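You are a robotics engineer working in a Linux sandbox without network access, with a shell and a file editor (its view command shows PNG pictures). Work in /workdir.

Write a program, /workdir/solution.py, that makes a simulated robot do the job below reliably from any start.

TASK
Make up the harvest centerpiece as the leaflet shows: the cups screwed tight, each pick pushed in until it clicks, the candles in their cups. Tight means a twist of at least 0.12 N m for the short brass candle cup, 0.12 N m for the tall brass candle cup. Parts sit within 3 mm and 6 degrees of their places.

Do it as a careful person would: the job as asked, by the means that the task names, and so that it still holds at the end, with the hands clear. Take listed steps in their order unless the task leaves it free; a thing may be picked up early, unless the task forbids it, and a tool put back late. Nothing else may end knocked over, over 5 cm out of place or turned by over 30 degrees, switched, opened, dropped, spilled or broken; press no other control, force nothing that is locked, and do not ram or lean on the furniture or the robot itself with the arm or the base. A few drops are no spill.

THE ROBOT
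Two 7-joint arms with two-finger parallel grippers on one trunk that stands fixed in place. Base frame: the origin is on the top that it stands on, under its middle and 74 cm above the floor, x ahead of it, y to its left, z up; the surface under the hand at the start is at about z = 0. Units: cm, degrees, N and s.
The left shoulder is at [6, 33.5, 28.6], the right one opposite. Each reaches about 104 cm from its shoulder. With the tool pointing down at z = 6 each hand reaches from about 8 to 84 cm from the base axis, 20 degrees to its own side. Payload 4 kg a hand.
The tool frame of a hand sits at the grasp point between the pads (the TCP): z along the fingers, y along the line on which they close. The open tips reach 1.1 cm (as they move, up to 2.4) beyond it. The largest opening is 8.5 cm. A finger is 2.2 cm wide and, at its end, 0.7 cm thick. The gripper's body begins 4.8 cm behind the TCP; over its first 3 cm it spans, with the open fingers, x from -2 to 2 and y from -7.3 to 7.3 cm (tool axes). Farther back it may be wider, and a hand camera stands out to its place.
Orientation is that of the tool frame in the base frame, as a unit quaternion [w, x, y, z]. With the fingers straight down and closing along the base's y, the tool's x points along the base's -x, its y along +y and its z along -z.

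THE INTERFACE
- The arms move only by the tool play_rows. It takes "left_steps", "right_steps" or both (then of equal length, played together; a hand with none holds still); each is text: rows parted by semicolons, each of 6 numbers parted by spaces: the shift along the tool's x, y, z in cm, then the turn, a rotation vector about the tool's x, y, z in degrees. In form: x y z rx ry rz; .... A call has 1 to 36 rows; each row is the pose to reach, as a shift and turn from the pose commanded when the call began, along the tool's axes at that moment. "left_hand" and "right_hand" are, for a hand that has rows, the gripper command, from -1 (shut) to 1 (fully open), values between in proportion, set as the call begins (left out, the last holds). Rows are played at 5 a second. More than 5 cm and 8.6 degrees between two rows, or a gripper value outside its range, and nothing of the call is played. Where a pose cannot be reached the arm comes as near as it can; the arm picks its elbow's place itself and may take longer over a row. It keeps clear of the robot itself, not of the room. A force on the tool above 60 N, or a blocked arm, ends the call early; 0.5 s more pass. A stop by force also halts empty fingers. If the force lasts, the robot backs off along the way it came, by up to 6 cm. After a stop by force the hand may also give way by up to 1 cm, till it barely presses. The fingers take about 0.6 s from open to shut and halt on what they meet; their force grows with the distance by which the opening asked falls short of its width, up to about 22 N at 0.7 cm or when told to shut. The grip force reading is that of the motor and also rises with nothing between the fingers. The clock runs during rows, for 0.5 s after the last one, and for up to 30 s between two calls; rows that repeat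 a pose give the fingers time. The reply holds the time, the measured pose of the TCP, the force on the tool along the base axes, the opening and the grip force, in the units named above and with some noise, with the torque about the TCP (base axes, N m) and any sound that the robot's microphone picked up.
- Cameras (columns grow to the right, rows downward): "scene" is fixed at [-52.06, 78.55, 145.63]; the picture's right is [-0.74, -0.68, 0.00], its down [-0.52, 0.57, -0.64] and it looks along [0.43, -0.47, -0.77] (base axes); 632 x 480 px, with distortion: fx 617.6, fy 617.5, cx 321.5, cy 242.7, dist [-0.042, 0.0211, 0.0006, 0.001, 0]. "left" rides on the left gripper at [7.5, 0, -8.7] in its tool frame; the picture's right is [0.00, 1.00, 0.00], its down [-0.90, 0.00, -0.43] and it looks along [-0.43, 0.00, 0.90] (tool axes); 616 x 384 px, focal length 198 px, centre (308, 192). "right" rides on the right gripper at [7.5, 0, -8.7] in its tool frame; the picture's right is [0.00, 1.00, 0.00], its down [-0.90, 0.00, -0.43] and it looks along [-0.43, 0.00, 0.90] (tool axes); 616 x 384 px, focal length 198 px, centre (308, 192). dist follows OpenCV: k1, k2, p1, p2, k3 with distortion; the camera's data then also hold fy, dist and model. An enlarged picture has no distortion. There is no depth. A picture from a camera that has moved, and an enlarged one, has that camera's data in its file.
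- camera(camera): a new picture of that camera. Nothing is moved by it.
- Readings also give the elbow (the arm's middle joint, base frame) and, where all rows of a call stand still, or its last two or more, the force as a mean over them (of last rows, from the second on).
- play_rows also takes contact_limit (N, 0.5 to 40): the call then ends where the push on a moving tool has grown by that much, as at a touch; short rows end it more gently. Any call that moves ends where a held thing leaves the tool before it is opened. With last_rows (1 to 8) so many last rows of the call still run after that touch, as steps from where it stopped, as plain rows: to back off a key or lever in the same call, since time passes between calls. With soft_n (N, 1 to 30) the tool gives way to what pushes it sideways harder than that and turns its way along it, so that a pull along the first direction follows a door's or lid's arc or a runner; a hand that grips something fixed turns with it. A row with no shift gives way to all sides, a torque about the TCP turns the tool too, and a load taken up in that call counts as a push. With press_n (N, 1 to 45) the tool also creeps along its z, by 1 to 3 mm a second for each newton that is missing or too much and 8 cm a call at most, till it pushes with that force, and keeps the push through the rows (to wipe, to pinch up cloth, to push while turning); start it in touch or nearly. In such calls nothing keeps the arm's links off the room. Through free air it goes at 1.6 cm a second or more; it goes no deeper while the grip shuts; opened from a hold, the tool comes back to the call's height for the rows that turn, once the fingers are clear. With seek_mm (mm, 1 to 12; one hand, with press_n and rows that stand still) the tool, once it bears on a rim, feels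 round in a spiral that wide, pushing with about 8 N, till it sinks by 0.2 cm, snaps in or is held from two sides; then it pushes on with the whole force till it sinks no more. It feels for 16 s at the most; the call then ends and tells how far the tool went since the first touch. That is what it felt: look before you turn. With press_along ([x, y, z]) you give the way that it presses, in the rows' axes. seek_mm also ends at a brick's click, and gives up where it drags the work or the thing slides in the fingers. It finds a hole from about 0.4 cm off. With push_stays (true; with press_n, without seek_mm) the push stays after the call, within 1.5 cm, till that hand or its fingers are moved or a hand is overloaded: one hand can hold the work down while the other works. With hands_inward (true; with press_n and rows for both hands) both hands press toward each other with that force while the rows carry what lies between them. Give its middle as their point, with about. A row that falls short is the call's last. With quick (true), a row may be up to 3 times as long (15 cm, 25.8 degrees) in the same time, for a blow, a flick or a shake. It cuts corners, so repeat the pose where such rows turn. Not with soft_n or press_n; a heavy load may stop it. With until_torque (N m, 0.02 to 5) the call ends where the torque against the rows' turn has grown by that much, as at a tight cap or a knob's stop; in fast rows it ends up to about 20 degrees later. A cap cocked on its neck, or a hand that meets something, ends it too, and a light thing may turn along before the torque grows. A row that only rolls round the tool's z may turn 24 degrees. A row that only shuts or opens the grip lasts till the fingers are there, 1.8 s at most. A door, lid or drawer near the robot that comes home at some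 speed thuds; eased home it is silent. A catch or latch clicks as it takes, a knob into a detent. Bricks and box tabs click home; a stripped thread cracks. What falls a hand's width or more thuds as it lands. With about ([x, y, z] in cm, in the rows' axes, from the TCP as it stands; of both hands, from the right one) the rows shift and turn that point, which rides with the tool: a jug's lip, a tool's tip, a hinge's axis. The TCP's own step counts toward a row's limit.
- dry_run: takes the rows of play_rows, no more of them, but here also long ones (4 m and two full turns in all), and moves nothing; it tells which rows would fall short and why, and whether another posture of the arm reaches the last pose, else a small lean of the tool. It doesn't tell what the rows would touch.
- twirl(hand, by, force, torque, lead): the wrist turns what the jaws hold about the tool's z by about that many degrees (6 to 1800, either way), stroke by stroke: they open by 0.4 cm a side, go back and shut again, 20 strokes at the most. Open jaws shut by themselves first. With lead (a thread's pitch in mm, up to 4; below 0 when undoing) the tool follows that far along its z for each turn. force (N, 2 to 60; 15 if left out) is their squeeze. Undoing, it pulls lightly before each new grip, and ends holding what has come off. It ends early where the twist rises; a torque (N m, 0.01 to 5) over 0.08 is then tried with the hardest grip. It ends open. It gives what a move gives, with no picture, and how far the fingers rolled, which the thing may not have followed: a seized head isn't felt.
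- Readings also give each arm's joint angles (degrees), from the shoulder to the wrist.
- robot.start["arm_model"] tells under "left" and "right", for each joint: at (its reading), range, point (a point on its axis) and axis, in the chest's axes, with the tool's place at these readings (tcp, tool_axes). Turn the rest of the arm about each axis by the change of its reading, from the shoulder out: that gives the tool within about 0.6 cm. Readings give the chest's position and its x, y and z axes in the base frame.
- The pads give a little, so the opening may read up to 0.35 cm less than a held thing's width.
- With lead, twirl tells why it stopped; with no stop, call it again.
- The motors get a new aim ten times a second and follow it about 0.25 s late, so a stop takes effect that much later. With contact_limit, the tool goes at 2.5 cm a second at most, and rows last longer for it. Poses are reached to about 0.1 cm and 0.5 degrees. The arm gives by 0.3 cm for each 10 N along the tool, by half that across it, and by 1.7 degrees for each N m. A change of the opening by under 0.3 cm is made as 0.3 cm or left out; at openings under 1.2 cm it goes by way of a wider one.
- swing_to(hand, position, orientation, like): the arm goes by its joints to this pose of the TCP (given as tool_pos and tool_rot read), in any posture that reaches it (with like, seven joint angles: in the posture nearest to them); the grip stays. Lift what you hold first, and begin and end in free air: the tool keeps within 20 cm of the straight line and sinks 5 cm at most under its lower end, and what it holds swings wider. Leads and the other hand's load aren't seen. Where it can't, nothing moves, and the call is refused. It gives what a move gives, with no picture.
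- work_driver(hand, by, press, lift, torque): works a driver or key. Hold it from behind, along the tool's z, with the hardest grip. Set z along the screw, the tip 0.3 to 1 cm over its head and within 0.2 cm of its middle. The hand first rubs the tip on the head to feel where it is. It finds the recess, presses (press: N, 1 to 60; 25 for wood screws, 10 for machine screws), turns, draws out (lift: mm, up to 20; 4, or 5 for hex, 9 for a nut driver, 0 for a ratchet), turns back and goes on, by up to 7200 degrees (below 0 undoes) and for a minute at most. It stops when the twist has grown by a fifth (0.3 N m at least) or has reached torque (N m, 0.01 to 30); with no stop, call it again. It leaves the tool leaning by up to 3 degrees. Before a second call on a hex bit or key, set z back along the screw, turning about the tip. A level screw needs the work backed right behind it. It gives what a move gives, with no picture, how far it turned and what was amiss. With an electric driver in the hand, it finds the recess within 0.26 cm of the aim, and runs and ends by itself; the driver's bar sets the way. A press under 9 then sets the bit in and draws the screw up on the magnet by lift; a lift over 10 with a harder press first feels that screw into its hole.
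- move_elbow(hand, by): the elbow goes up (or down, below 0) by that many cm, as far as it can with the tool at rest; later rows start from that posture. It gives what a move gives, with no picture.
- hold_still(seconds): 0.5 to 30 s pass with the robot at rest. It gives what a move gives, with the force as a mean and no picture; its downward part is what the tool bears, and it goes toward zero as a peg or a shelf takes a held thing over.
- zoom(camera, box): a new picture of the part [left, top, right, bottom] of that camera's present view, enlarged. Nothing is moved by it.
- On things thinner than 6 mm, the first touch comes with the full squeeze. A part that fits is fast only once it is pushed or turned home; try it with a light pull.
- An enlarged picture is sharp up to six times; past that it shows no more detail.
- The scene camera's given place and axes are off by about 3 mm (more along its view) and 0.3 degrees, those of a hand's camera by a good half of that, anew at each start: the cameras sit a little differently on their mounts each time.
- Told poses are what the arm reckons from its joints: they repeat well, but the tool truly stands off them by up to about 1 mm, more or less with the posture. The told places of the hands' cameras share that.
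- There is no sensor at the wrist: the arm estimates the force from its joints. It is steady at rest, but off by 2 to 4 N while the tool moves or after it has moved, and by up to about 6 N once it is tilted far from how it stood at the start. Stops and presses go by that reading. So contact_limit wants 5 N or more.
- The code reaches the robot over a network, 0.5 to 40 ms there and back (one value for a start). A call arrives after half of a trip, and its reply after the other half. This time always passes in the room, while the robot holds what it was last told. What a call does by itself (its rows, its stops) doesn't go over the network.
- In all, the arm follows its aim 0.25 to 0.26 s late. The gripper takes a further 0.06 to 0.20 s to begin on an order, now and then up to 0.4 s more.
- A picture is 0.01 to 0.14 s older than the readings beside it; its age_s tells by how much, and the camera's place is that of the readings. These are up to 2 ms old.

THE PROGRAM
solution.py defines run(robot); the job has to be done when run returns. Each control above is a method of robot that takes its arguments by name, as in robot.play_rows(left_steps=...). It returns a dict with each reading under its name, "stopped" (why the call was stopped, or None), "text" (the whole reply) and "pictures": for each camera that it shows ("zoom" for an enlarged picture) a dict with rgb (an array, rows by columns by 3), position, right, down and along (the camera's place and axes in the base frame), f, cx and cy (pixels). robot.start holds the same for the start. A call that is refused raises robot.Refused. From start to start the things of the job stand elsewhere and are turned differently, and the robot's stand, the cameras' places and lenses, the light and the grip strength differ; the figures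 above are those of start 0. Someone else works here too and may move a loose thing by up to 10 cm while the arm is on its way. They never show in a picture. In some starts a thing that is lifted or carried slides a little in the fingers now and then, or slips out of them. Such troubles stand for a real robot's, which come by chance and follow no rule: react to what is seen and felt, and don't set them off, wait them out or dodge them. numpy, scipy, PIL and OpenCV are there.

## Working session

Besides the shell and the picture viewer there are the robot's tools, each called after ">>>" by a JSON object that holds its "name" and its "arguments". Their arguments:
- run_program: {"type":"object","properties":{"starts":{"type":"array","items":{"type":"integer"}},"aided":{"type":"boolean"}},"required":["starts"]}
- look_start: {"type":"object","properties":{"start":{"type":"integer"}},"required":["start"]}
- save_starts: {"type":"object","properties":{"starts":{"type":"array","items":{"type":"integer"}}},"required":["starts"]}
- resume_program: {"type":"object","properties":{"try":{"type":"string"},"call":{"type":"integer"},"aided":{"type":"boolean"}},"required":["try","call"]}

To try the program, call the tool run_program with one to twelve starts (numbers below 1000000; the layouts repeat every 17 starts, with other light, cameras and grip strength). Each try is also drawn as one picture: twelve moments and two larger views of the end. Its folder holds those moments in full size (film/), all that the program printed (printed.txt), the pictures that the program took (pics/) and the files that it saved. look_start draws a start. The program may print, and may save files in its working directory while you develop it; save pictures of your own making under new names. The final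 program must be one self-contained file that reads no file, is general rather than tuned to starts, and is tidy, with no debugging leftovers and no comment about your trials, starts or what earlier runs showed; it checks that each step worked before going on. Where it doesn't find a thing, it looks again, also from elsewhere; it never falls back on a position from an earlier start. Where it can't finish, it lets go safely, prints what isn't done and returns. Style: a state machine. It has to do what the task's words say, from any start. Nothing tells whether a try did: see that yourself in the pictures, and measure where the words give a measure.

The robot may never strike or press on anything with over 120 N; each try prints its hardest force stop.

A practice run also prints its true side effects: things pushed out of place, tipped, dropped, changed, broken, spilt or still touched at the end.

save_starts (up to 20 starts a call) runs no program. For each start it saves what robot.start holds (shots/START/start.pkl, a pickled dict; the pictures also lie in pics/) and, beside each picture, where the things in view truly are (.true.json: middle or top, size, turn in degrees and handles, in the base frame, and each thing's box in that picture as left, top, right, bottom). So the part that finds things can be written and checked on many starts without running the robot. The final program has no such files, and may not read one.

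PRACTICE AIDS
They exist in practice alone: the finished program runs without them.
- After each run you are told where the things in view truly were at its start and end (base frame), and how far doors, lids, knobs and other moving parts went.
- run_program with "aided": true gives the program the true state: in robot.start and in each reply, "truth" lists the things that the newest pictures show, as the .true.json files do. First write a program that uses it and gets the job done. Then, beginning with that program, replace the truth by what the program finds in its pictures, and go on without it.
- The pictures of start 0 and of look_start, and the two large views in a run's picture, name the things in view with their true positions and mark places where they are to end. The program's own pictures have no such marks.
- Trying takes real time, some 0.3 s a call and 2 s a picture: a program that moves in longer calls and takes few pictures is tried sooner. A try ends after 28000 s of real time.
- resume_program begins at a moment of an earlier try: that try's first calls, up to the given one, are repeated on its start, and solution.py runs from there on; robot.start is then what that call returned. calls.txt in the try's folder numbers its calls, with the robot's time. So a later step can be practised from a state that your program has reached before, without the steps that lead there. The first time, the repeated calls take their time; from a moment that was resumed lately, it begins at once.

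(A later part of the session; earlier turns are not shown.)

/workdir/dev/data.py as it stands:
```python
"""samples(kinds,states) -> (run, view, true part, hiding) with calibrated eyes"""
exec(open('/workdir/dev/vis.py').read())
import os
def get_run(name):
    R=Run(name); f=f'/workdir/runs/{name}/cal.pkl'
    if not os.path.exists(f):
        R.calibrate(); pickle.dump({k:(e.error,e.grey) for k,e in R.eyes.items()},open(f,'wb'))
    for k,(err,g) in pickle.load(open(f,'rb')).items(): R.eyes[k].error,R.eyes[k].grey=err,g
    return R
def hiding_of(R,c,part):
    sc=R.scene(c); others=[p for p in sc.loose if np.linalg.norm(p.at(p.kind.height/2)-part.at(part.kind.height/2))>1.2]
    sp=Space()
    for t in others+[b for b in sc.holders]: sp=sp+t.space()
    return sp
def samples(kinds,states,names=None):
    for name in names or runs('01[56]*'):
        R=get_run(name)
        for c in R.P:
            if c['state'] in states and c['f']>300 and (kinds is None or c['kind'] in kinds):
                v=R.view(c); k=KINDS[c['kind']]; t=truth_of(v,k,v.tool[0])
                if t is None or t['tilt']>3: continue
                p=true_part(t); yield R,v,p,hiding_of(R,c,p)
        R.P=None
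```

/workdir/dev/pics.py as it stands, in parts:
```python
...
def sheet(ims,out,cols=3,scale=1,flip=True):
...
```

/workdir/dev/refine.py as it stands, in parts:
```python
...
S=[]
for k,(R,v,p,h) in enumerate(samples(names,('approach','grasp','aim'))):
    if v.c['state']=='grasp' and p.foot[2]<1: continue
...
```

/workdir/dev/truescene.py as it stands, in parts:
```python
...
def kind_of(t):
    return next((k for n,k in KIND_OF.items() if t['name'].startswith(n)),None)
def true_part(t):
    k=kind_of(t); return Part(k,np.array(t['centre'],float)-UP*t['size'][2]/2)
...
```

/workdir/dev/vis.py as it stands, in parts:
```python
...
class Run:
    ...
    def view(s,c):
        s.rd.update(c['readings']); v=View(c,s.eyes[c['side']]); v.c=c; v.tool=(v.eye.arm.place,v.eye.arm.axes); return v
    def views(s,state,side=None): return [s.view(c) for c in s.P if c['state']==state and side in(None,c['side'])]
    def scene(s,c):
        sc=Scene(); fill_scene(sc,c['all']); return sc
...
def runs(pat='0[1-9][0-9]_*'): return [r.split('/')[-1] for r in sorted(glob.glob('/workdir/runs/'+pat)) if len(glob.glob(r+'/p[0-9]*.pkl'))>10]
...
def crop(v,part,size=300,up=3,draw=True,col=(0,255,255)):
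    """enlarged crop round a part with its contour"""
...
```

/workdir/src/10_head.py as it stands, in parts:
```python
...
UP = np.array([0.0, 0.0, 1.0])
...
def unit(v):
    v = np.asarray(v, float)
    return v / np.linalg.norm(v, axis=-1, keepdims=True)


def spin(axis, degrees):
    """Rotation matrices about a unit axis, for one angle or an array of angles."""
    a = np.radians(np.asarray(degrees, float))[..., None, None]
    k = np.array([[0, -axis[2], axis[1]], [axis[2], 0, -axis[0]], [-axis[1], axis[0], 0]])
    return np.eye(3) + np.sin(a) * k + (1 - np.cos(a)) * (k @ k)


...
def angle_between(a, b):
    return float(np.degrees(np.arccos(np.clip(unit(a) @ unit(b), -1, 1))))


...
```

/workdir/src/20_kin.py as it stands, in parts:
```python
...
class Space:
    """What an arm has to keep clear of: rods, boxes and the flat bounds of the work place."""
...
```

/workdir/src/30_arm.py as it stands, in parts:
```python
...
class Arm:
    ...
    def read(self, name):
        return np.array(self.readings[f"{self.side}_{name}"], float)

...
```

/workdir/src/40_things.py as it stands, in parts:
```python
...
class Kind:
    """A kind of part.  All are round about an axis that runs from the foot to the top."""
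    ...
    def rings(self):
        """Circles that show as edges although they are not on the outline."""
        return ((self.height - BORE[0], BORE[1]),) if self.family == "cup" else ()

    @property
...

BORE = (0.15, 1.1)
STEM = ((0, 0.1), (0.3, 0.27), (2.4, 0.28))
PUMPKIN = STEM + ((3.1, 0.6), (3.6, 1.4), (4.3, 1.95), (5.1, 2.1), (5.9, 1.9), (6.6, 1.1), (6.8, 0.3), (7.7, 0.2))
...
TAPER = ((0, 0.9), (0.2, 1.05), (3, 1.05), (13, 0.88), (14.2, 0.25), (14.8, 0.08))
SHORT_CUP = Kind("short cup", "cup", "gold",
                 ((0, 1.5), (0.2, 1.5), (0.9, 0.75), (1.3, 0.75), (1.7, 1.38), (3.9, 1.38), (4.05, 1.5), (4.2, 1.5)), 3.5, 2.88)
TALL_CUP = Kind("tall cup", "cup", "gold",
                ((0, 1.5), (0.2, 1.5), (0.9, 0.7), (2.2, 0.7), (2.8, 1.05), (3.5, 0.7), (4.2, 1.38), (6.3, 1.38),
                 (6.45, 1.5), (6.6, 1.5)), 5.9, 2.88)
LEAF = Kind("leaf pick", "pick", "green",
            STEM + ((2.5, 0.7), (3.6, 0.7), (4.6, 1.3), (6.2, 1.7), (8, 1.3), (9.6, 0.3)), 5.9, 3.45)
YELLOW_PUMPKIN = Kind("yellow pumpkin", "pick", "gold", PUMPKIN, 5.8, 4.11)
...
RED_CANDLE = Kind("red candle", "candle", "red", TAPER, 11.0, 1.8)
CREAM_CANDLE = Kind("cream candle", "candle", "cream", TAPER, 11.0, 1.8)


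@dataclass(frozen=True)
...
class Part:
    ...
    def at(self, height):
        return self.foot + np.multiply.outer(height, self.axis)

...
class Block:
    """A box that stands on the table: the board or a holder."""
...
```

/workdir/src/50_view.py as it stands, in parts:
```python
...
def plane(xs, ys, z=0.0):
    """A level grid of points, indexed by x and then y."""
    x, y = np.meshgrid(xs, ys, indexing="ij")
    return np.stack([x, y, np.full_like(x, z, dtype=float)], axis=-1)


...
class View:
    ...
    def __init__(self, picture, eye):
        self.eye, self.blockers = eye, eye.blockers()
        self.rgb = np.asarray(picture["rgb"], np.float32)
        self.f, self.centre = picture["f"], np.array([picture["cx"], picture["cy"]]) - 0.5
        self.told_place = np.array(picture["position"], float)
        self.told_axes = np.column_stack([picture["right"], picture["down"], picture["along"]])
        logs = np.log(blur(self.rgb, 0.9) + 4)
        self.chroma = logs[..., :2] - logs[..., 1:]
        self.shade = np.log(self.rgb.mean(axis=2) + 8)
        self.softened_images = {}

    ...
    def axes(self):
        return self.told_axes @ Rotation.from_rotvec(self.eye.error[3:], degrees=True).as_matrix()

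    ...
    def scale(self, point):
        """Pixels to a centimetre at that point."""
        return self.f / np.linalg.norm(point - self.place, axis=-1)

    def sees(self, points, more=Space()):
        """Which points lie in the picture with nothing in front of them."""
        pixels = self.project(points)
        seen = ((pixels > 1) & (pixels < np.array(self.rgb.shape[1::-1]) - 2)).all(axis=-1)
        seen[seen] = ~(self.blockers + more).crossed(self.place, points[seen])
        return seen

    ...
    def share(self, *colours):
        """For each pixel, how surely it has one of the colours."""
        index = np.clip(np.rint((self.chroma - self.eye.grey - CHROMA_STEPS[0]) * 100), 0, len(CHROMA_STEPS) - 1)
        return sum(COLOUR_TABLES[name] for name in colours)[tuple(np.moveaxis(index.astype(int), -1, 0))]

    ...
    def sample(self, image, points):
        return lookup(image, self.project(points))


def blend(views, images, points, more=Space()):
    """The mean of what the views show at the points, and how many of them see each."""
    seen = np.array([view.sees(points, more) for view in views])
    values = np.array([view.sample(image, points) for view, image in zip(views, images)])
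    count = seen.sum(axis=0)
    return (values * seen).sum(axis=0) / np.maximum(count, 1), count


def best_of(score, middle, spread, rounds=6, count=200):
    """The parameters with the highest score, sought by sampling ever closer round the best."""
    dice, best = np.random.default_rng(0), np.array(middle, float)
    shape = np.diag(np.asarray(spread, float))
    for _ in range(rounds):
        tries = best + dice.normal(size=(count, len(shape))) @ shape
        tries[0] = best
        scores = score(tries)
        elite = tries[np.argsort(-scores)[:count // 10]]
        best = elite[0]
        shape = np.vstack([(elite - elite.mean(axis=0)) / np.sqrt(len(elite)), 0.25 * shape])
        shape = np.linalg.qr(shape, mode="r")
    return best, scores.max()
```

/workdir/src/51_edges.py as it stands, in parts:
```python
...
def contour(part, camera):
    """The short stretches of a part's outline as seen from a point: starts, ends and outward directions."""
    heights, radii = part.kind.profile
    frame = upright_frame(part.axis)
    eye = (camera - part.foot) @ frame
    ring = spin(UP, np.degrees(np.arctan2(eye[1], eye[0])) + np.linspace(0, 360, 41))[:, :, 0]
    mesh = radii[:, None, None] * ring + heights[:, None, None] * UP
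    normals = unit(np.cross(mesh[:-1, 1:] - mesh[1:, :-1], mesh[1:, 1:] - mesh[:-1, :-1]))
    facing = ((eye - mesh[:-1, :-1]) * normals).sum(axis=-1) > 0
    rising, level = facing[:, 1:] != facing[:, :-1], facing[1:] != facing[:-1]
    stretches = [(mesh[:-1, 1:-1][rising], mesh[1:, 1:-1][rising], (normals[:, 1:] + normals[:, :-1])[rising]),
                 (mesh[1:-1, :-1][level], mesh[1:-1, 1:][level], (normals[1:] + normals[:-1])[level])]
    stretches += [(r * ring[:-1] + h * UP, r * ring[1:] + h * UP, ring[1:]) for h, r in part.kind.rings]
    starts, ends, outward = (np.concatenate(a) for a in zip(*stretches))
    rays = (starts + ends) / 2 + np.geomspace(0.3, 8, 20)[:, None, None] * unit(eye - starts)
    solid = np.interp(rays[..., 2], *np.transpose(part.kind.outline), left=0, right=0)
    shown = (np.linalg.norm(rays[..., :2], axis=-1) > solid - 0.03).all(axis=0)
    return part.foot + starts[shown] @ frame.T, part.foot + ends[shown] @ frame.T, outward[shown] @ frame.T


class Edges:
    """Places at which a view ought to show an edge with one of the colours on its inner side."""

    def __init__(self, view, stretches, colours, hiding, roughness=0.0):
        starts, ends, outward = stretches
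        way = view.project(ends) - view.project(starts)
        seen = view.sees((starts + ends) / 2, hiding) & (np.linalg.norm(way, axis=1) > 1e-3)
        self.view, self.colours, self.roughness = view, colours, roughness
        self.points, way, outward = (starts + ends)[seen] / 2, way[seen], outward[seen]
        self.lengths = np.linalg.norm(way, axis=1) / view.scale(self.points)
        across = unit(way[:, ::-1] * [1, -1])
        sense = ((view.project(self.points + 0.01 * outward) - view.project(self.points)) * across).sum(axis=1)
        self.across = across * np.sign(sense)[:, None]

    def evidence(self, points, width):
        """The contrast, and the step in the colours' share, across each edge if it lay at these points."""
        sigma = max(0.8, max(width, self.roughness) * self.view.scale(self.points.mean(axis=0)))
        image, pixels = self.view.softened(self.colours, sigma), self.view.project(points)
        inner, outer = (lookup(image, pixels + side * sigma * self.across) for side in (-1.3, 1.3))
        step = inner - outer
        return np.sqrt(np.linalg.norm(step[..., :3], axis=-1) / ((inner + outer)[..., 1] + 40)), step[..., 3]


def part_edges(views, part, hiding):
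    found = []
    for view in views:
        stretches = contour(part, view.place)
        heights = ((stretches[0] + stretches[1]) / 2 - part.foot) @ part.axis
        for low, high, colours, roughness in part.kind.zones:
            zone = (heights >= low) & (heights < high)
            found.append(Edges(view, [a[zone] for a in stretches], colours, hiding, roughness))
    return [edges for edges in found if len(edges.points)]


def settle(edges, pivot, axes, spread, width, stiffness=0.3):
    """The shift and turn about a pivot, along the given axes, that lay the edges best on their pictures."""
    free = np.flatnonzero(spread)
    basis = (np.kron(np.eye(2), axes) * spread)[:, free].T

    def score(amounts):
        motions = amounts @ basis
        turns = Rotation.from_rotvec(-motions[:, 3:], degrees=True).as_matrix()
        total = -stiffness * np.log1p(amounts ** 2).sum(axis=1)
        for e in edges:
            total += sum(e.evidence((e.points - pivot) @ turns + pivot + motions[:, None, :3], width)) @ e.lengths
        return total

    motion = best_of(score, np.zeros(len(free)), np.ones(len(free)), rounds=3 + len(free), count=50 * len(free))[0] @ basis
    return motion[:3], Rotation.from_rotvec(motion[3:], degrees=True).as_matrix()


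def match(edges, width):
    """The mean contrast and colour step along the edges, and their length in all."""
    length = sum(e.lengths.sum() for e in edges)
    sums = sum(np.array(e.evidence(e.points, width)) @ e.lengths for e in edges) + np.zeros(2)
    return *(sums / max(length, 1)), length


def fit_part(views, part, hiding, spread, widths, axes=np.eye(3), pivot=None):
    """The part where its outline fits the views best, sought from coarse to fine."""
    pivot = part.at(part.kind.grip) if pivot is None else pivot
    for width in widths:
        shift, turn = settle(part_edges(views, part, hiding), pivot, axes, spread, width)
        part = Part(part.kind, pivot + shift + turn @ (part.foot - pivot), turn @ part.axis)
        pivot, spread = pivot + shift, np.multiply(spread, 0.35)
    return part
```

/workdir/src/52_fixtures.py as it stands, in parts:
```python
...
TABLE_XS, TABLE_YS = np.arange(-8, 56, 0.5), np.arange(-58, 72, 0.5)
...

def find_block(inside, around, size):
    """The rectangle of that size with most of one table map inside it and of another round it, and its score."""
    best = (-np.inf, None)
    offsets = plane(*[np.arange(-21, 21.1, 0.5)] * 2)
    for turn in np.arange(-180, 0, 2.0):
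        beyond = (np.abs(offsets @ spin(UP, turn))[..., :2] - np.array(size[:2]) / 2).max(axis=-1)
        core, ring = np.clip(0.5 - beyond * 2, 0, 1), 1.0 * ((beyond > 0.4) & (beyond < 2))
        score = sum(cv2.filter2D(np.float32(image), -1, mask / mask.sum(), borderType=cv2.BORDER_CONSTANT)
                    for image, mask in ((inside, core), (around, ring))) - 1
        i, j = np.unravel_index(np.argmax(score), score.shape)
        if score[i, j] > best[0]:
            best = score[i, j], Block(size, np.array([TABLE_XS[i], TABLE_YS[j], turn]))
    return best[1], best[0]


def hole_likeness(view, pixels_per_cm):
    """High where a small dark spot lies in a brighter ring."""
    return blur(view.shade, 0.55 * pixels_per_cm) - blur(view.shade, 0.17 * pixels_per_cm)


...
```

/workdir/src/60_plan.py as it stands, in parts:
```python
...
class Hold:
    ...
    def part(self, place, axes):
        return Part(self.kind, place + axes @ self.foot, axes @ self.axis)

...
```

```bash
cd /workdir && python3 - <<'E'
p='src/40_things.py'; s=open(p).read()
a=s.index('STEM = ((0'); b=s.index('SHORT_CUP =')
s=s[:a]+'''STEM = ((0, 0.05), (0.36, 0.28), (2.4, 0.28))
PUMPKIN = STEM + ((3.1, 0.6), (3.7, 1.55), (4.15, 2.0), (5.1, 2.2), (5.9, 2.12), (6.67, 1.42), (6.8, 0.35), (7.7, 0.2))
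PEONY = STEM + ((3.1, 0.6), (4.0, 1.2), (4.4, 1.8), (5.4, 2.22), (6.25, 1.92), (6.8, 1.2), (7.2, 0.6))
TAPER = ((0, 0.92), (0.2, 1.0), (2.5, 1.05), (13.1, 0.88), (14.26, 0.45), (14.3, 0.08), (14.8, 0.08))
'''+s[b:]
s=s.replace("STEM + ((2.5, 0.7), (3.6, 0.7), (4.6, 1.3), (6.2, 1.7), (8, 1.3), (9.6, 0.3))","STEM + ((2.45, 0.7), (3.3, 0.85), (4.4, 1.2), (6.2, 1.55), (8, 1.25), (9.6, 0.3))")
open(p,'w').write(s)
p='src/52_fixtures.py'; s=open(p).read()
a=s.index('def find_block'); b=s.index('def hole_likeness')
s=s[:a]+'''def find_block(inside, around, size):
    """The rectangle of that size with most of one table map inside it and of another round it, and its score."""
    best = (None, -np.inf)
    reach = np.ceil(np.hypot(*size[:2]) / 2) + 2
    offsets = plane(*[np.arange(-reach, reach + 0.1, 0.5)] * 2)
    for turn in np.arange(-180, 0, min(50 / max(size[:2]), 15)):
        beyond = (np.abs(offsets @ spin(UP, turn))[..., :2] - np.array(size[:2]) / 2).max(axis=-1)
        core, ring = np.clip(0.5 - beyond * 2, 0, 1), 1.0 * ((beyond > 0.4) & (beyond < 2))
        score = sum(cv2.filter2D(np.float32(image), -1, mask / mask.sum(), borderType=cv2.BORDER_CONSTANT)
                    for image, mask in ((inside, core), (around, ring))) - 1
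        i, j = np.unravel_index(np.argmax(score), score.shape)
        if score[i, j] > best[1]:
            best = Block(size, np.array([TABLE_XS[i], TABLE_YS[j], turn])), score[i, j]
    return best


'''+s[b:]
open(p,'w').write(s)
E
cat > /tmp/t6.py <<'E'
exec(open('/workdir/dev/data.py').read())
# colour share along the axis of true parts, per kind, in survey views
for name in runs('016*'):
    R=get_run(name); V=R.views('survey')[:12]; sc=R.scene(V[0].c); R.P=None
    out=[]
    for p in sorted(sc.loose,key=lambda p:p.kind.name):
        lo=3.6 if p.kind.family=='pick' else 3 if p.kind.family=='candle' else .3
        pts=p.at(np.linspace(lo+.7,p.kind.height-1.2,6))
        sh={c:blend(V,[v.share(c) for v in V],pts)[0].mean() for c in COLOURS if c!='grey'}
        other=max((c for c in sh if c!=p.kind.colour),key=sh.get)
        out.append('%s %.2f(%s %.2f)'%(p.kind.name[:4],sh[p.kind.colour],other[:3],sh[other]))
    print(name[-2:],' '.join(out),flush=True)
E
timeout 500 python3 /tmp/t6.py; tail -qn 1 /tmp/r[56].txt
```

```text
20 crea 0.91(woo 0.05) crea 0.90(woo 0.06) leaf 1.00(gol 0.00) leaf 1.00(gol 0.00) oran 1.00(gol 0.00) pink 0.87(red 0.64) purp 1.00(red 0.00) red  0.96(ora 0.06) shor 1.00(gre 0.00) shor 1.00(gre 0.00) tall 0.97(cre 0.01) yell 0.99(woo 0.00)
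21 crea 0.79(woo 0.18) crea 0.88(woo 0.09) leaf 0.99(gol 0.01) leaf 0.99(gol 0.01) oran 0.95(bro 0.03) pink 0.99(red 0.52) purp 1.00(red 0.00) red  0.95(pin 0.27) shor 1.00(woo 0.00) shor 1.00(gre 0.00) tall 1.00(gre 0.00) yell 0.99(ora 0.01)
23 crea 0.74(woo 0.23) crea 0.88(woo 0.08) leaf 1.00(gol 0.00) leaf 1.00(gol 0.00) oran 0.95(bro 0.03) pink 0.96(red 0.60) purp 1.00(red 0.00) red  0.82(pin 0.51) shor 0.99(ora 0.01) shor 1.00(gre 0.00) tall 0.96(ora 0.04) yell 0.99(woo 0.00)
24 crea 0.82(woo 0.14) crea 0.88(woo 0.08) leaf 0.99(gol 0.01) leaf 1.00(gol 0.00) oran 0.85(woo 0.07) pink 1.00(red 0.42) purp 1.00(red 0.00) red  0.88(pin 0.18) shor 0.97(ora 0.02) shor 0.85(cre 0.02) tall 0.97(cre 0.00) yell 0.99(ora 0.00)
25 crea 0.90(gre 0.03) crea 0.86(woo 0.10) leaf 0.99(gol 0.01) leaf 1.00(gol 0.00) oran 0.82(woo 0.11) pink 0.97(red 0.46) purp 1.00(red 0.00) red  1.00(pin 0.09) shor 1.00(gre 0.00) shor 1.00(gre 0.00) tall 0.89(woo 0.07) yell 0.95(woo 0.04)
26 crea 0.81(woo 0.15) crea 0.87(woo 0.09) leaf 0.99(gol 0.00) leaf 1.00(gol 0.00) oran 0.83(bro 0.10) pink 1.00(red 0.44) purp 1.00(red 0.00) red  0.97(pin 0.17) shor 0.99(ora 0.01) shor 1.00(woo 0.00) tall 0.99(ora 0.01) yell 1.00(ora 0.00)
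0.015 0.369 [[0.0, 1.44], [0.29, 1.51], [0.9, 0.75], [1.3, 0.75], [1.85, 1.32], [3.9, 1.5], [4.05, 1.47], [4.2, 1.56]]
0.015 0.389 [[0.0, 1.42], [0.32, 1.51], [1.08, 0.76], [2.08, 0.64], [2.81, 1.11], [3.5, 0.7], [4.29, 1.32], [6.3, 1.5], [6.45, 1.47], [6.6, 1.56]]
```

```bash
cd /workdir && cat > /tmp/t7.py <<'E'
exec(open('/workdir/dev/data.py').read())
import dataclasses
O={'short cup':((0,1.5),(.25,1.5),(.9,.75),(1.3,.75),(1.8,1.35),(3.85,1.42),(4.05,1.5),(4.2,1.5)),'tall cup':((0,1.5),(.25,1.5),(1.05,.74),(2.1,.66),(2.8,1.1),(3.5,.7),(4.25,1.35),(6.25,1.42),(6.45,1.5),(6.6,1.5))}
best={}
for name in runs('016*')[:5]:
    R=get_run(name)
    for c in R.P:
        if c['state'] not in('aim','check','grasp','approach') or c['f']<300: continue
        v=None
        for t in c['truth']:
            k=kind_of(t)
            if not k or k.family=='pick' or t['tilt']>1: continue
            p=true_part(t); d=p.at(k.height/2)-c['position']; ang=angle_between(-d,UP)
            if ang<48: continue
            v=v or R.view(c); pts=p.at(np.linspace(-.5,k.height+.5,6))
            if not v.sees(pts,hiding_of(R,c,p) if k.family=='cup' else Space()).all(): continue
            best.setdefault(k.name.split()[-1] if k.family=='candle' else k.name,[]).append((v.scale(p.foot)*np.sin(np.radians(ang))**2,v,p))
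        for k in best: best[k]=sorted(best[k],key=lambda b:-b[0])[:3]
    R.P=None
ims=[]
for k in best:
    for s,v,p in best[k]:
        if k in O: p.kind=dataclasses.replace(p.kind,outline=O[k])
        q=fit_part([v],p,Space(),[.1,.1,0,0,0,0],(.05,.03)); ims.append(crop(v,q,500))
sheet(ims,'/workdir/dev/a.png',3)
E
timeout 500 python3 /tmp/t7.py
```

```text
(no output)
```

View /workdir/dev/a.png

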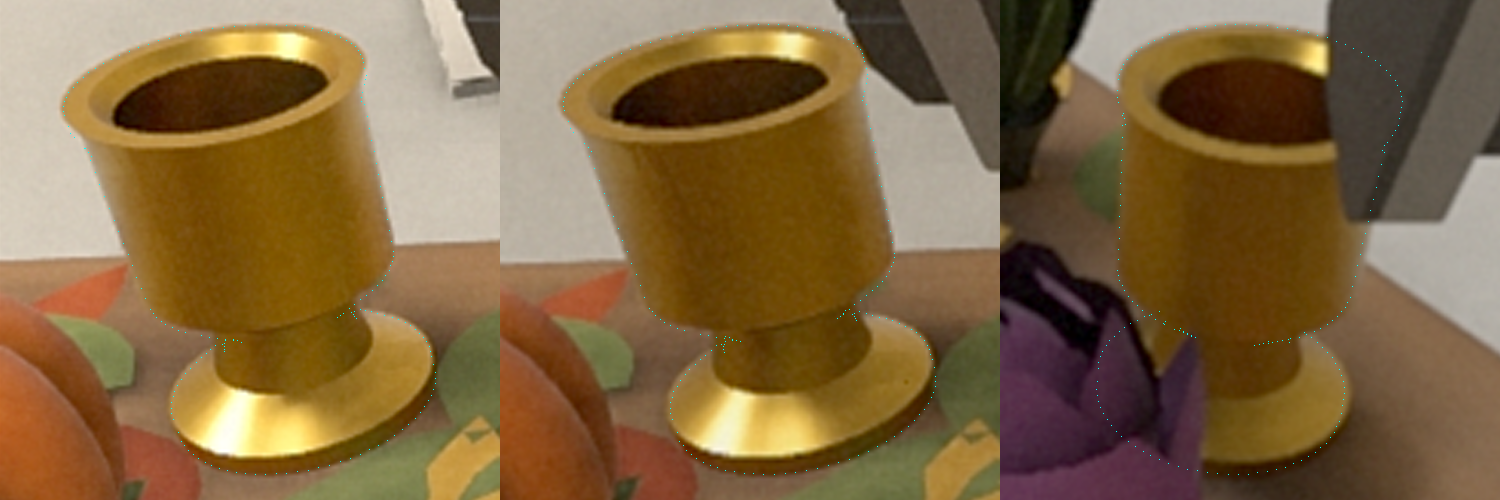

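```bash
cd /workdir && python3 - <<'E'
p='src/40_things.py'; s=open(p).read()
a=s.index('SHORT_CUP ='); b=s.index('LEAF = ')
s=s[:a]+'''SHORT_CUP = Kind("short cup", "cup", "gold",
                 ((0, 1.5), (0.25, 1.5), (0.65, 0.82), (1.4, 0.72), (1.8, 1.37), (3.9, 1.41), (4.2, 1.5)), 3.5, 2.88)
TALL_CUP = Kind("tall cup", "cup", "gold",
                ((0, 1.5), (0.25, 1.5), (0.65, 0.82), (2.1, 0.66), (2.8, 1.1), (3.5, 0.7), (4.2, 1.37), (6.3, 1.41),
                 (6.6, 1.5)), 5.9, 2.88)
'''+s[b:]
s=s.replace("BORE = (0.15, 1.1)\n","")
s=s.replace('''        return ((self.height - BORE[0], BORE[1]),) if self.family == "cup" else ()
''','''        return {"cup": ((self.height, 1.5), (self.height - 0.2, 1.1)), "eyelet": ((self.height, 0.35),)}.get(self.family, ())
''')
s=s.replace('''CREAM_CANDLE = Kind("cream candle", "candle", "cream", TAPER, 11.0, 1.8)
''','''CREAM_CANDLE = Kind("cream candle", "candle", "cream", TAPER, 11.0, 1.8)
EYELET = Kind("eyelet", "eyelet", "gold", ((0, 0.78), (0.1, 0.35)), 0, 0)
''')
open(p,'w').write(s)
p='src/51_edges.py'; s=open(p).read()
a=s.index('    stretches = [(mesh[:-1'); b=s.index('class Edges')
s=s[:a]+'''    stretches = np.concatenate([
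        [mesh[:-1, 1:-1][rising], mesh[1:, 1:-1][rising], (normals[:, 1:] + normals[:, :-1])[rising]],
        [mesh[1:-1, :-1][level], mesh[1:-1, 1:][level], (normals[1:] + normals[:-1])[level]]], axis=1)
    rays = stretches[:2].mean(axis=0) + np.geomspace(0.2, 8, 20)[:, None, None] * unit(eye - stretches[0])
    solid = np.interp(rays[..., 2], *np.transpose(part.kind.outline), left=0, right=0)
    stretches = stretches[:, (np.linalg.norm(rays[..., :2], axis=-1) > solid - 0.03).all(axis=0)]
    for height, radius in part.kind.rings if eye[2] > part.kind.height else ():
        circle = radius * ring + height * UP
        outward = ring[1:] if radius > part.kind.radius - 0.1 else -ring[1:]
        stretches = np.concatenate([stretches, [circle[:-1], circle[1:], outward]], axis=1)
    return stretches @ frame.T + np.multiply.outer([1, 1, 0], part.foot)[:, None]


'''+s[b:]
s=s.replace("heights = ((stretches[0] + stretches[1]) / 2 - part.foot) @ part.axis","heights = (stretches[:2].mean(axis=0) - part.foot) @ part.axis")
s=s.replace("[a[zone] for a in stretches]","stretches[:, zone]")
open(p,'w').write(s)
E
cat > dev/evalfit.py <<'E'
"""evalfit.py locate|held kinds : errors of the outline fit from perturbed starts, in heading-aligned frame"""
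exec(open('/workdir/dev/data.py').read())
cv2.setNumThreads(1); rng=np.random.default_rng(1); mode=sys.argv[1]
if len(sys.argv)>2: exec(sys.argv[2])
res={}; worst=[]
for R,v,p,h in samples(None,('approach',) if mode=='locate' else ('grasp','aim')):
    k=p.kind; T=v.tool[1]; F=np.column_stack([np.cross(T[:,1],UP),T[:,1],UP])
    if mode=='locate':
        q0=Part(k,p.foot+np.r_[rng.normal(size=2)*.4,0]); q=fit_part([v],q0,h,[.6,.6,0,0,0,0],(.25,.08,.03))
    else:
        if p.foot[2]<1 or v.c['hold'] is None: continue
        if k.family=='candle' and CANDLE_SKIP: continue
        g=p.at(k.grip); turn=spin(T[:,1],rng.normal()*(1 if k.family=='candle' else 2)); g2=g+F@(rng.normal(size=3)*[.12,.03,.3])
        q0=Part(k,g2+turn@(p.foot-g),turn@UP); q=fit_part([v],q0,h,HELD,(.15,.06,.03),F)
    e=np.r_[F.T@(q.foot-p.foot),np.degrees(F.T@q.axis)[:2],match(part_edges([v],q,h),.1)]
    res.setdefault(k.name if k.family!='cup' else 'cup',[]).append(e); worst.append((np.hypot(*e[:2])/{'cup':1,'pick':2,'candle':1.3}[k.family],R.name,v.c['n'],crop(v,q,400)))
    worst=sorted(worst,key=lambda w:-w[0])[:8]
np.set_printoptions(precision=2,suppress=True,linewidth=200)
for k,e in res.items():
    e=np.array(e); print('%-14s%3d'%(k,len(e)),'mean',e.mean(0)[:5],'sd',e.std(0)[:5],'max',np.abs(e).max(0)[:2],'match min',e.min(0)[5:],'med',np.median(e,0)[5:7])
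print([(round(w[0],2),w[1][-2:],w[2]) for w in worst]); sheet([w[3] for w in worst],f'/workdir/dev/{mode}.png',4)
E
export OMP_NUM_THREADS=1; timeout 500 python3 dev/evalfit.py locate > /tmp/e1.txt 2>&1 & timeout 500 python3 dev/evalfit.py held 'HELD=[.15,.05,.35,.7,2.5,0];CANDLE_SKIP=False' > /tmp/e2.txt 2>&1; wait; cat /tmp/e1.txt /tmp/e2.txt
```

```text
cup            51 mean [ 0.06 -0.    0.    0.   -0.06] sd [0.08 0.08 0.   0.   0.19] max [0.26 0.22] match min [0.49 0.44 7.23] med [0.53 0.53]
leaf pick      20 mean [ 0.05 -0.03  0.    0.   -0.05] sd [0.11 0.05 0.   0.   0.15] max [0.29 0.1 ] match min [ 0.61  0.44 12.64] med [0.69 0.54]
orange pumpkin 10 mean [ 0.01 -0.04 -0.    0.    0.08] sd [0.07 0.07 0.   0.   0.14] max [0.11 0.22] match min [ 0.55  0.47 15.51] med [0.59 0.51]
yellow pumpkin 14 mean [-0.   -0.02 -0.    0.    0.05] sd [0.09 0.05 0.   0.   0.18] max [0.15 0.11] match min [ 0.53  0.5  15.37] med [0.58 0.58]
purple peony   10 mean [ 0.03 -0.01  0.    0.    0.05] sd [0.08 0.07 0.   0.   0.11] max [0.16 0.14] match min [ 0.67  0.61 13.2 ] med [0.72 0.66]
pink peony     14 mean [ 0.05 -0.01  0.    0.    0.01] sd [0.1  0.07 0.   0.   0.19] max [0.22 0.12] match min [ 0.62  0.34 13.25] med [0.73 0.36]
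cream candle   20 mean [ 0.2  -0.03  0.    0.    0.01] sd [0.17 0.07 0.   0.   0.21] max [0.46 0.17] match min [ 0.27  0.46 13.54] med [0.39 0.56]
red candle     10 mean [ 0.12 -0.05  0.    0.    0.03] sd [0.07 0.07 0.   0.   0.16] max [0.21 0.14] match min [ 0.55  0.53 13.7 ] med [0.62 0.58]
[(np.float64(0.36), '24', 463), (np.float64(0.32), '13', 366), (np.float64(0.29), '23', 463), (np.float64(0.27), '13', 148), (np.float64(0.26), '13', 411), (np.float64(0.24), '21', 537), (np.float64(0.24), '13', 90), (np.float64(0.24), '20', 430)]
cup            98 mean [ 0.   -0.01  0.14 -0.81 -0.02] sd [0.08 0.07 0.1  0.83 0.23] max [0.28 0.21] match min [ 0.46  0.42 18.46] med [0.54 0.54]
leaf pick      40 mean [ 0.18 -0.03 -0.08 -0.98  0.07] sd [0.3  0.04 0.18 2.77 0.18] max [0.99 0.1 ] match min [ 0.44  0.19 11.64] med [0.59 0.34]
orange pumpkin 18 mean [ 0.04 -0.02 -0.03 -0.13  0.06] sd [0.18 0.07 0.07 1.38 0.38] max [0.52 0.24] match min [ 0.6   0.36 12.07] med [0.64 0.39]
yellow pumpkin 23 mean [-0.11 -0.01  0.03  0.57  0.08] sd [0.31 0.04 0.08 2.89 0.22] max [1.07 0.11] match min [ 0.54  0.35 11.56] med [0.62 0.44]
purple peony   20 mean [-0.02 -0.01 -0.1   0.72  0.2 ] sd [0.18 0.08 0.09 1.33 0.22] max [0.29 0.16] match min [ 0.53  0.4  13.2 ] med [0.6  0.44]
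pink peony     23 mean [ 0.06 -0.02 -0.09 -0.17  0.09] sd [0.19 0.06 0.11 1.01 0.27] max [0.78 0.2 ] match min [ 0.55  0.21 12.95] med [0.65 0.27]
cream candle   40 mean [-0.01 -0.02 -0.04 -0.19  0.09] sd [0.15 0.11 0.26 1.42 0.72] max [0.34 0.27] match min [ 0.31  0.36 12.85] med [0.44 0.53]
red candle     20 mean [ 1.26 -0.05 -0.04 -6.22 -0.  ] sd [0.44 0.11 0.28 2.43 0.42] max [1.93 0.26] match min [ 0.47  0.5  11.39] med [0.55 0.61]
[(np.float64(1.49), '23', 494), (np.float64(1.39), '25', 433), (np.float64(1.27), 't1', 393), (np.float64(1.17), '13', 393), (np.float64(1.15), '26', 365), (np.float64(1.15), '26', 360), (np.float64(1.15), '25', 438), (np.float64(1.15), '21', 518)]
```

View /workdir/dev/held.png

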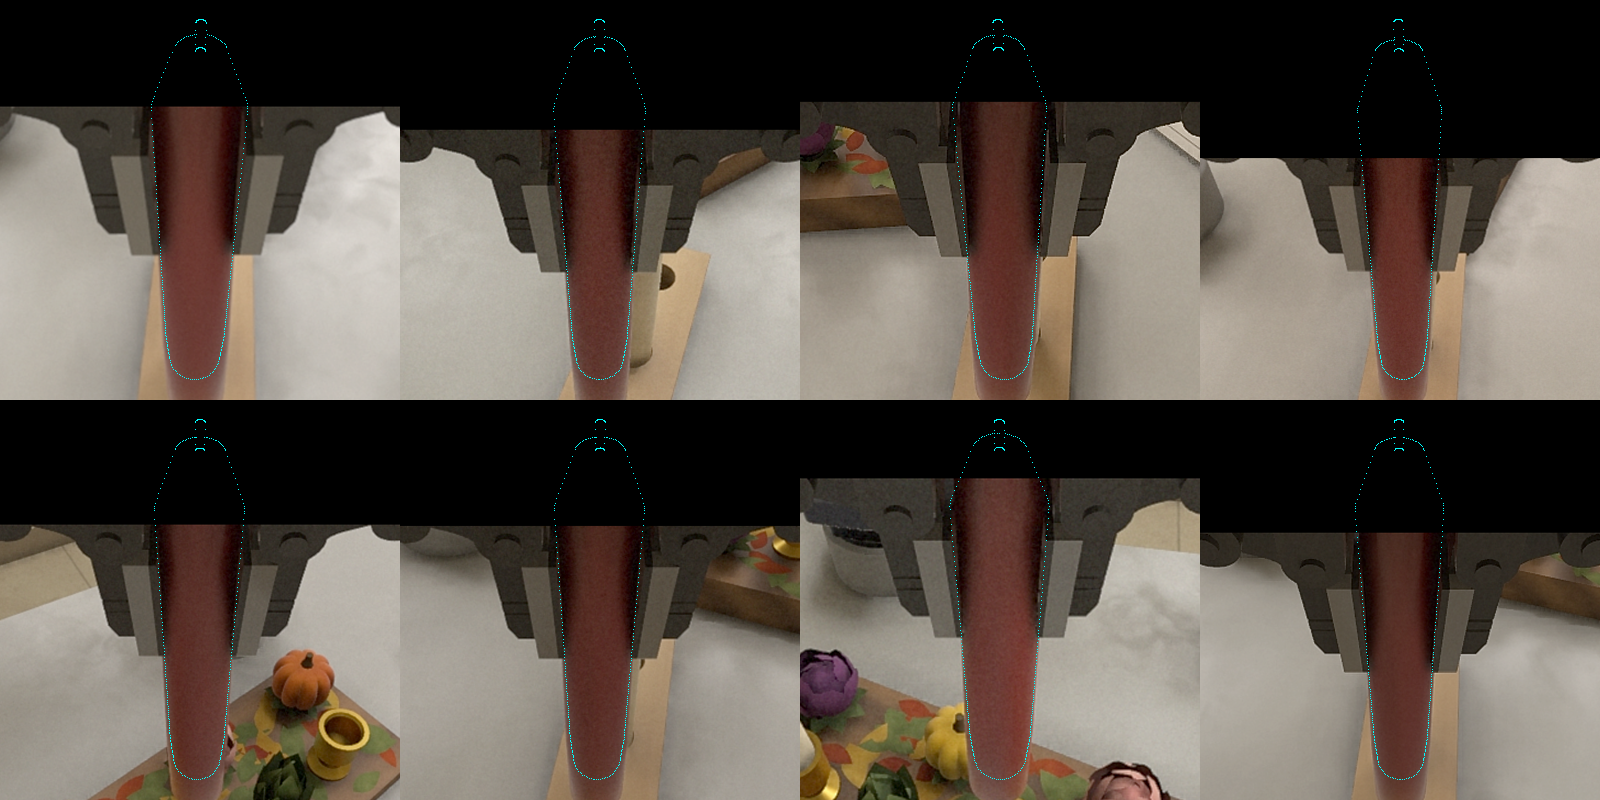

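View /workdir/dev/locate.png

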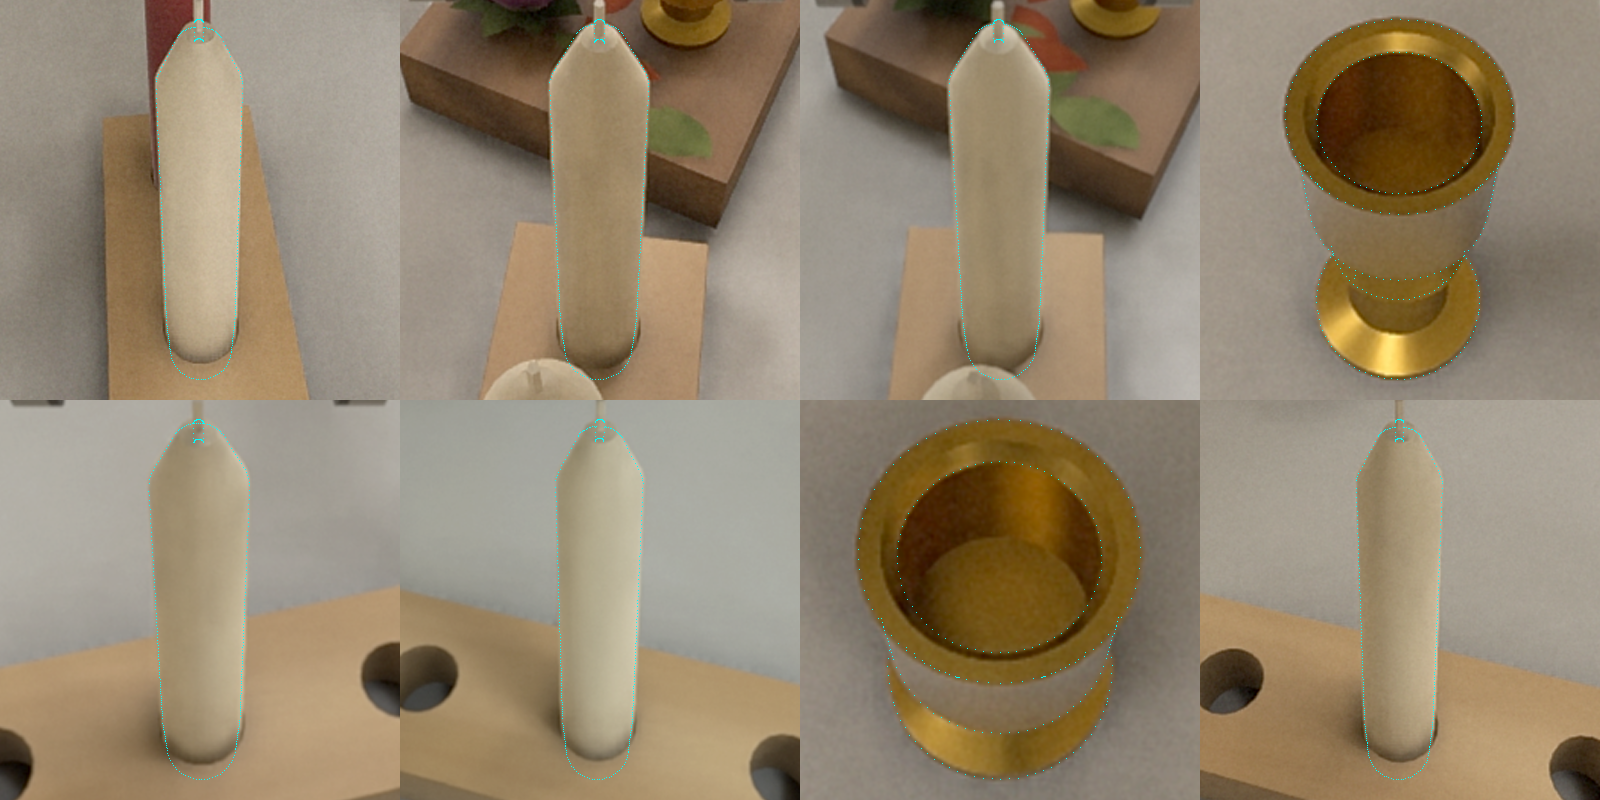

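```bash
cd /workdir && python3 - <<'E'
p='src/40_things.py'; s=open(p).read()
s=s.replace("(13.1, 0.88), (14.26, 0.45), (14.3, 0.08), (14.8, 0.08))","(13.6, 0.88), (14.8, 0.32))")
open(p,'w').write(s)
p='src/50_view.py'; s=open(p).read()
a=s.index('def best_of')
s=s[:a].rstrip()+'\n'
open(p,'w').write(s)
p='src/51_edges.py'; s=open(p).read()
a=s.index('def settle'); b=s.index('def match')
s=s[:a]+'''def settle(edges, pivot, axes, spread, coarse, fine):
    """The shift and the turn about a pivot that lay the edges best on their pictures.

    `spread` tells how far they are likely to be off along and about the axes.  Motions are sampled
    ever closer round the best one, while the edges are sharpened from `coarse` to `fine`.
    """
    basis = (np.kron(np.eye(2), axes) * spread).T[np.flatnonzero(spread)]
    dice, best, shape = np.random.default_rng(0), np.zeros(len(basis)), 1.3 * np.eye(len(basis))
    for width in [coarse, *np.geomspace(coarse, fine, 2 + len(basis)), fine, fine]:
        tries = best + np.vstack([0 * best, dice.normal(size=(50 * len(basis), len(basis))) @ shape])
        motions = tries @ basis
        turns = Rotation.from_rotvec(-motions[:, 3:], degrees=True).as_matrix()
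        scores = -STIFF * np.log1p((CORE * tries) ** 2).sum(axis=1)
        for e in edges:
            moved = (e.points - pivot) @ turns + pivot + motions[:, None, :3]
            scores += sum(e.evidence(moved, width)) @ e.lengths * (ROUGH if e.roughness else 1)
        elite = tries[np.argsort(-scores)[:len(tries) // 8]]
        best = elite[0]
        shape = np.linalg.qr(np.vstack([(elite - best) / np.sqrt(len(elite)), 0.3 * shape]), mode="r")
    return (best @ basis)[:3], Rotation.from_rotvec((best @ basis)[3:], degrees=True).as_matrix()


STIFF, CORE, ROUGH = 0.3, 1, 0.5


'''+s[b:]
a=s.index('def fit_part')
s=s[:a]+'''def fit_part(views, part, hiding, spread, coarse, fine=0.03, axes=np.eye(3)):
    """The part, moved to where its outline fits the views best."""
    pivot = part.at(part.kind.grip)
    shift, turn = settle(part_edges(views, part, hiding), pivot, axes, spread, coarse, fine)
    return Part(part.kind, pivot + shift + turn @ (part.foot - pivot), turn @ part.axis)
'''
open(p,'w').write(s)
E
cat > /tmp/t8.py <<'E'
exec(open('/workdir/dev/data.py').read())
for R,v,p,h in samples(['red candle','cream candle'],('aim',),runs('016*')[:4]):
    d=unit((v.place-p.foot)*[1,1,0]); pts=p.at(np.array([.3,1,3,6,9]))+d*1.0
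    print(p.kind.name,np.round(v.sample(v.chroma,pts)-v.eye.grey,2).tolist(),np.round(v.sample(v.chroma,p.at(.6)+np.cross(UP,d)*.8+.6*d)-v.eye.grey,2))
E
timeout 300 python3 /tmp/t8.py
```

```text
cream candle [[0.09000000357627869, 0.20000000298023224], [0.07999999821186066, 0.1899999976158142], [0.07000000029802322, 0.18000000715255737], [0.07000000029802322, 0.17000000178813934], [0.07999999821186066, 0.17000000178813934]] [0.08 0.2 ]
red candle [[0.7200000286102295, 1.190000057220459], [0.47999998927116394, 0.15000000596046448], [0.6100000143051147, 0.07999999821186066], [0.75, 0.05999999865889549], [0.7799999713897705, 0.07000000029802322]] [0.38 0.07]
cream candle [[0.12999999523162842, 0.27000001072883606], [0.10999999940395355, 0.2199999988079071], [0.10999999940395355, 0.2199999988079071], [0.10999999940395355, 0.23000000417232513], [0.10999999940395355, 0.23999999463558197]] [0.07 0.13]
cream candle [[0.18000000715255737, 0.3700000047683716], [0.11999999731779099, 0.25], [0.10999999940395355, 0.23999999463558197], [0.10999999940395355, 0.25], [0.10999999940395355, 0.25]] [0.1  0.19]
red candle [[0.5099999904632568, 0.5299999713897705], [0.4399999976158142, 0.11999999731779099], [0.6399999856948853, 0.09000000357627869], [0.7799999713897705, 0.07000000029802322], [0.8199999928474426, 0.10000000149011612]] [0.31 0.32]
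cream candle [[0.20000000298023224, 0.8100000023841858], [0.11999999731779099, 0.25], [0.11999999731779099, 0.23999999463558197], [0.10999999940395355, 0.23999999463558197], [0.10999999940395355, 0.23999999463558197]] [0.07 0.21]
cream candle [[0.18000000715255737, 0.30000001192092896], [0.10999999940395355, 0.23999999463558197], [0.11999999731779099, 0.23000000417232513], [0.10999999940395355, 0.25], [0.11999999731779099, 0.25]] [0.09 0.17]
red candle [[0.41999998688697815, 0.46000000834465027], [0.5400000214576721, 0.12999999523162842], [0.6600000262260437, 0.05999999865889549], [0.75, 0.05000000074505806], [0.7300000190734863, 0.10000000149011612]] [0.29 0.07]
cream candle [[0.11999999731779099, 0.23000000417232513], [0.10999999940395355, 0.23000000417232513], [0.10999999940395355, 0.23000000417232513], [0.10999999940395355, 0.23000000417232513], [0.10999999940395355, 0.23000000417232513]] [0.09 0.21]
cream candle [[0.46000000834465027, 1.600000023841858], [0.09000000357627869, 0.18000000715255737], [0.05999999865889549, 0.15000000596046448], [0.05999999865889549, 0.12999999523162842], [0.05000000074505806, 0.14000000059604645]] [0.51 0.36]
cream candle [[0.11999999731779099, 0.23000000417232513], [0.10999999940395355, 0.23999999463558197], [0.10999999940395355, 0.2199999988079071], [0.10000000149011612, 0.23999999463558197], [0.10000000149011612, 0.23000000417232513]] [0.09 0.19]
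red candle [[0.46000000834465027, 0.3499999940395355], [0.5400000214576721, 0.10000000149011612], [0.6299999952316284, 0.05999999865889549], [0.7200000286102295, 0.05000000074505806], [0.7400000095367432, 0.07999999821186066]] [0.37 0.15]
```

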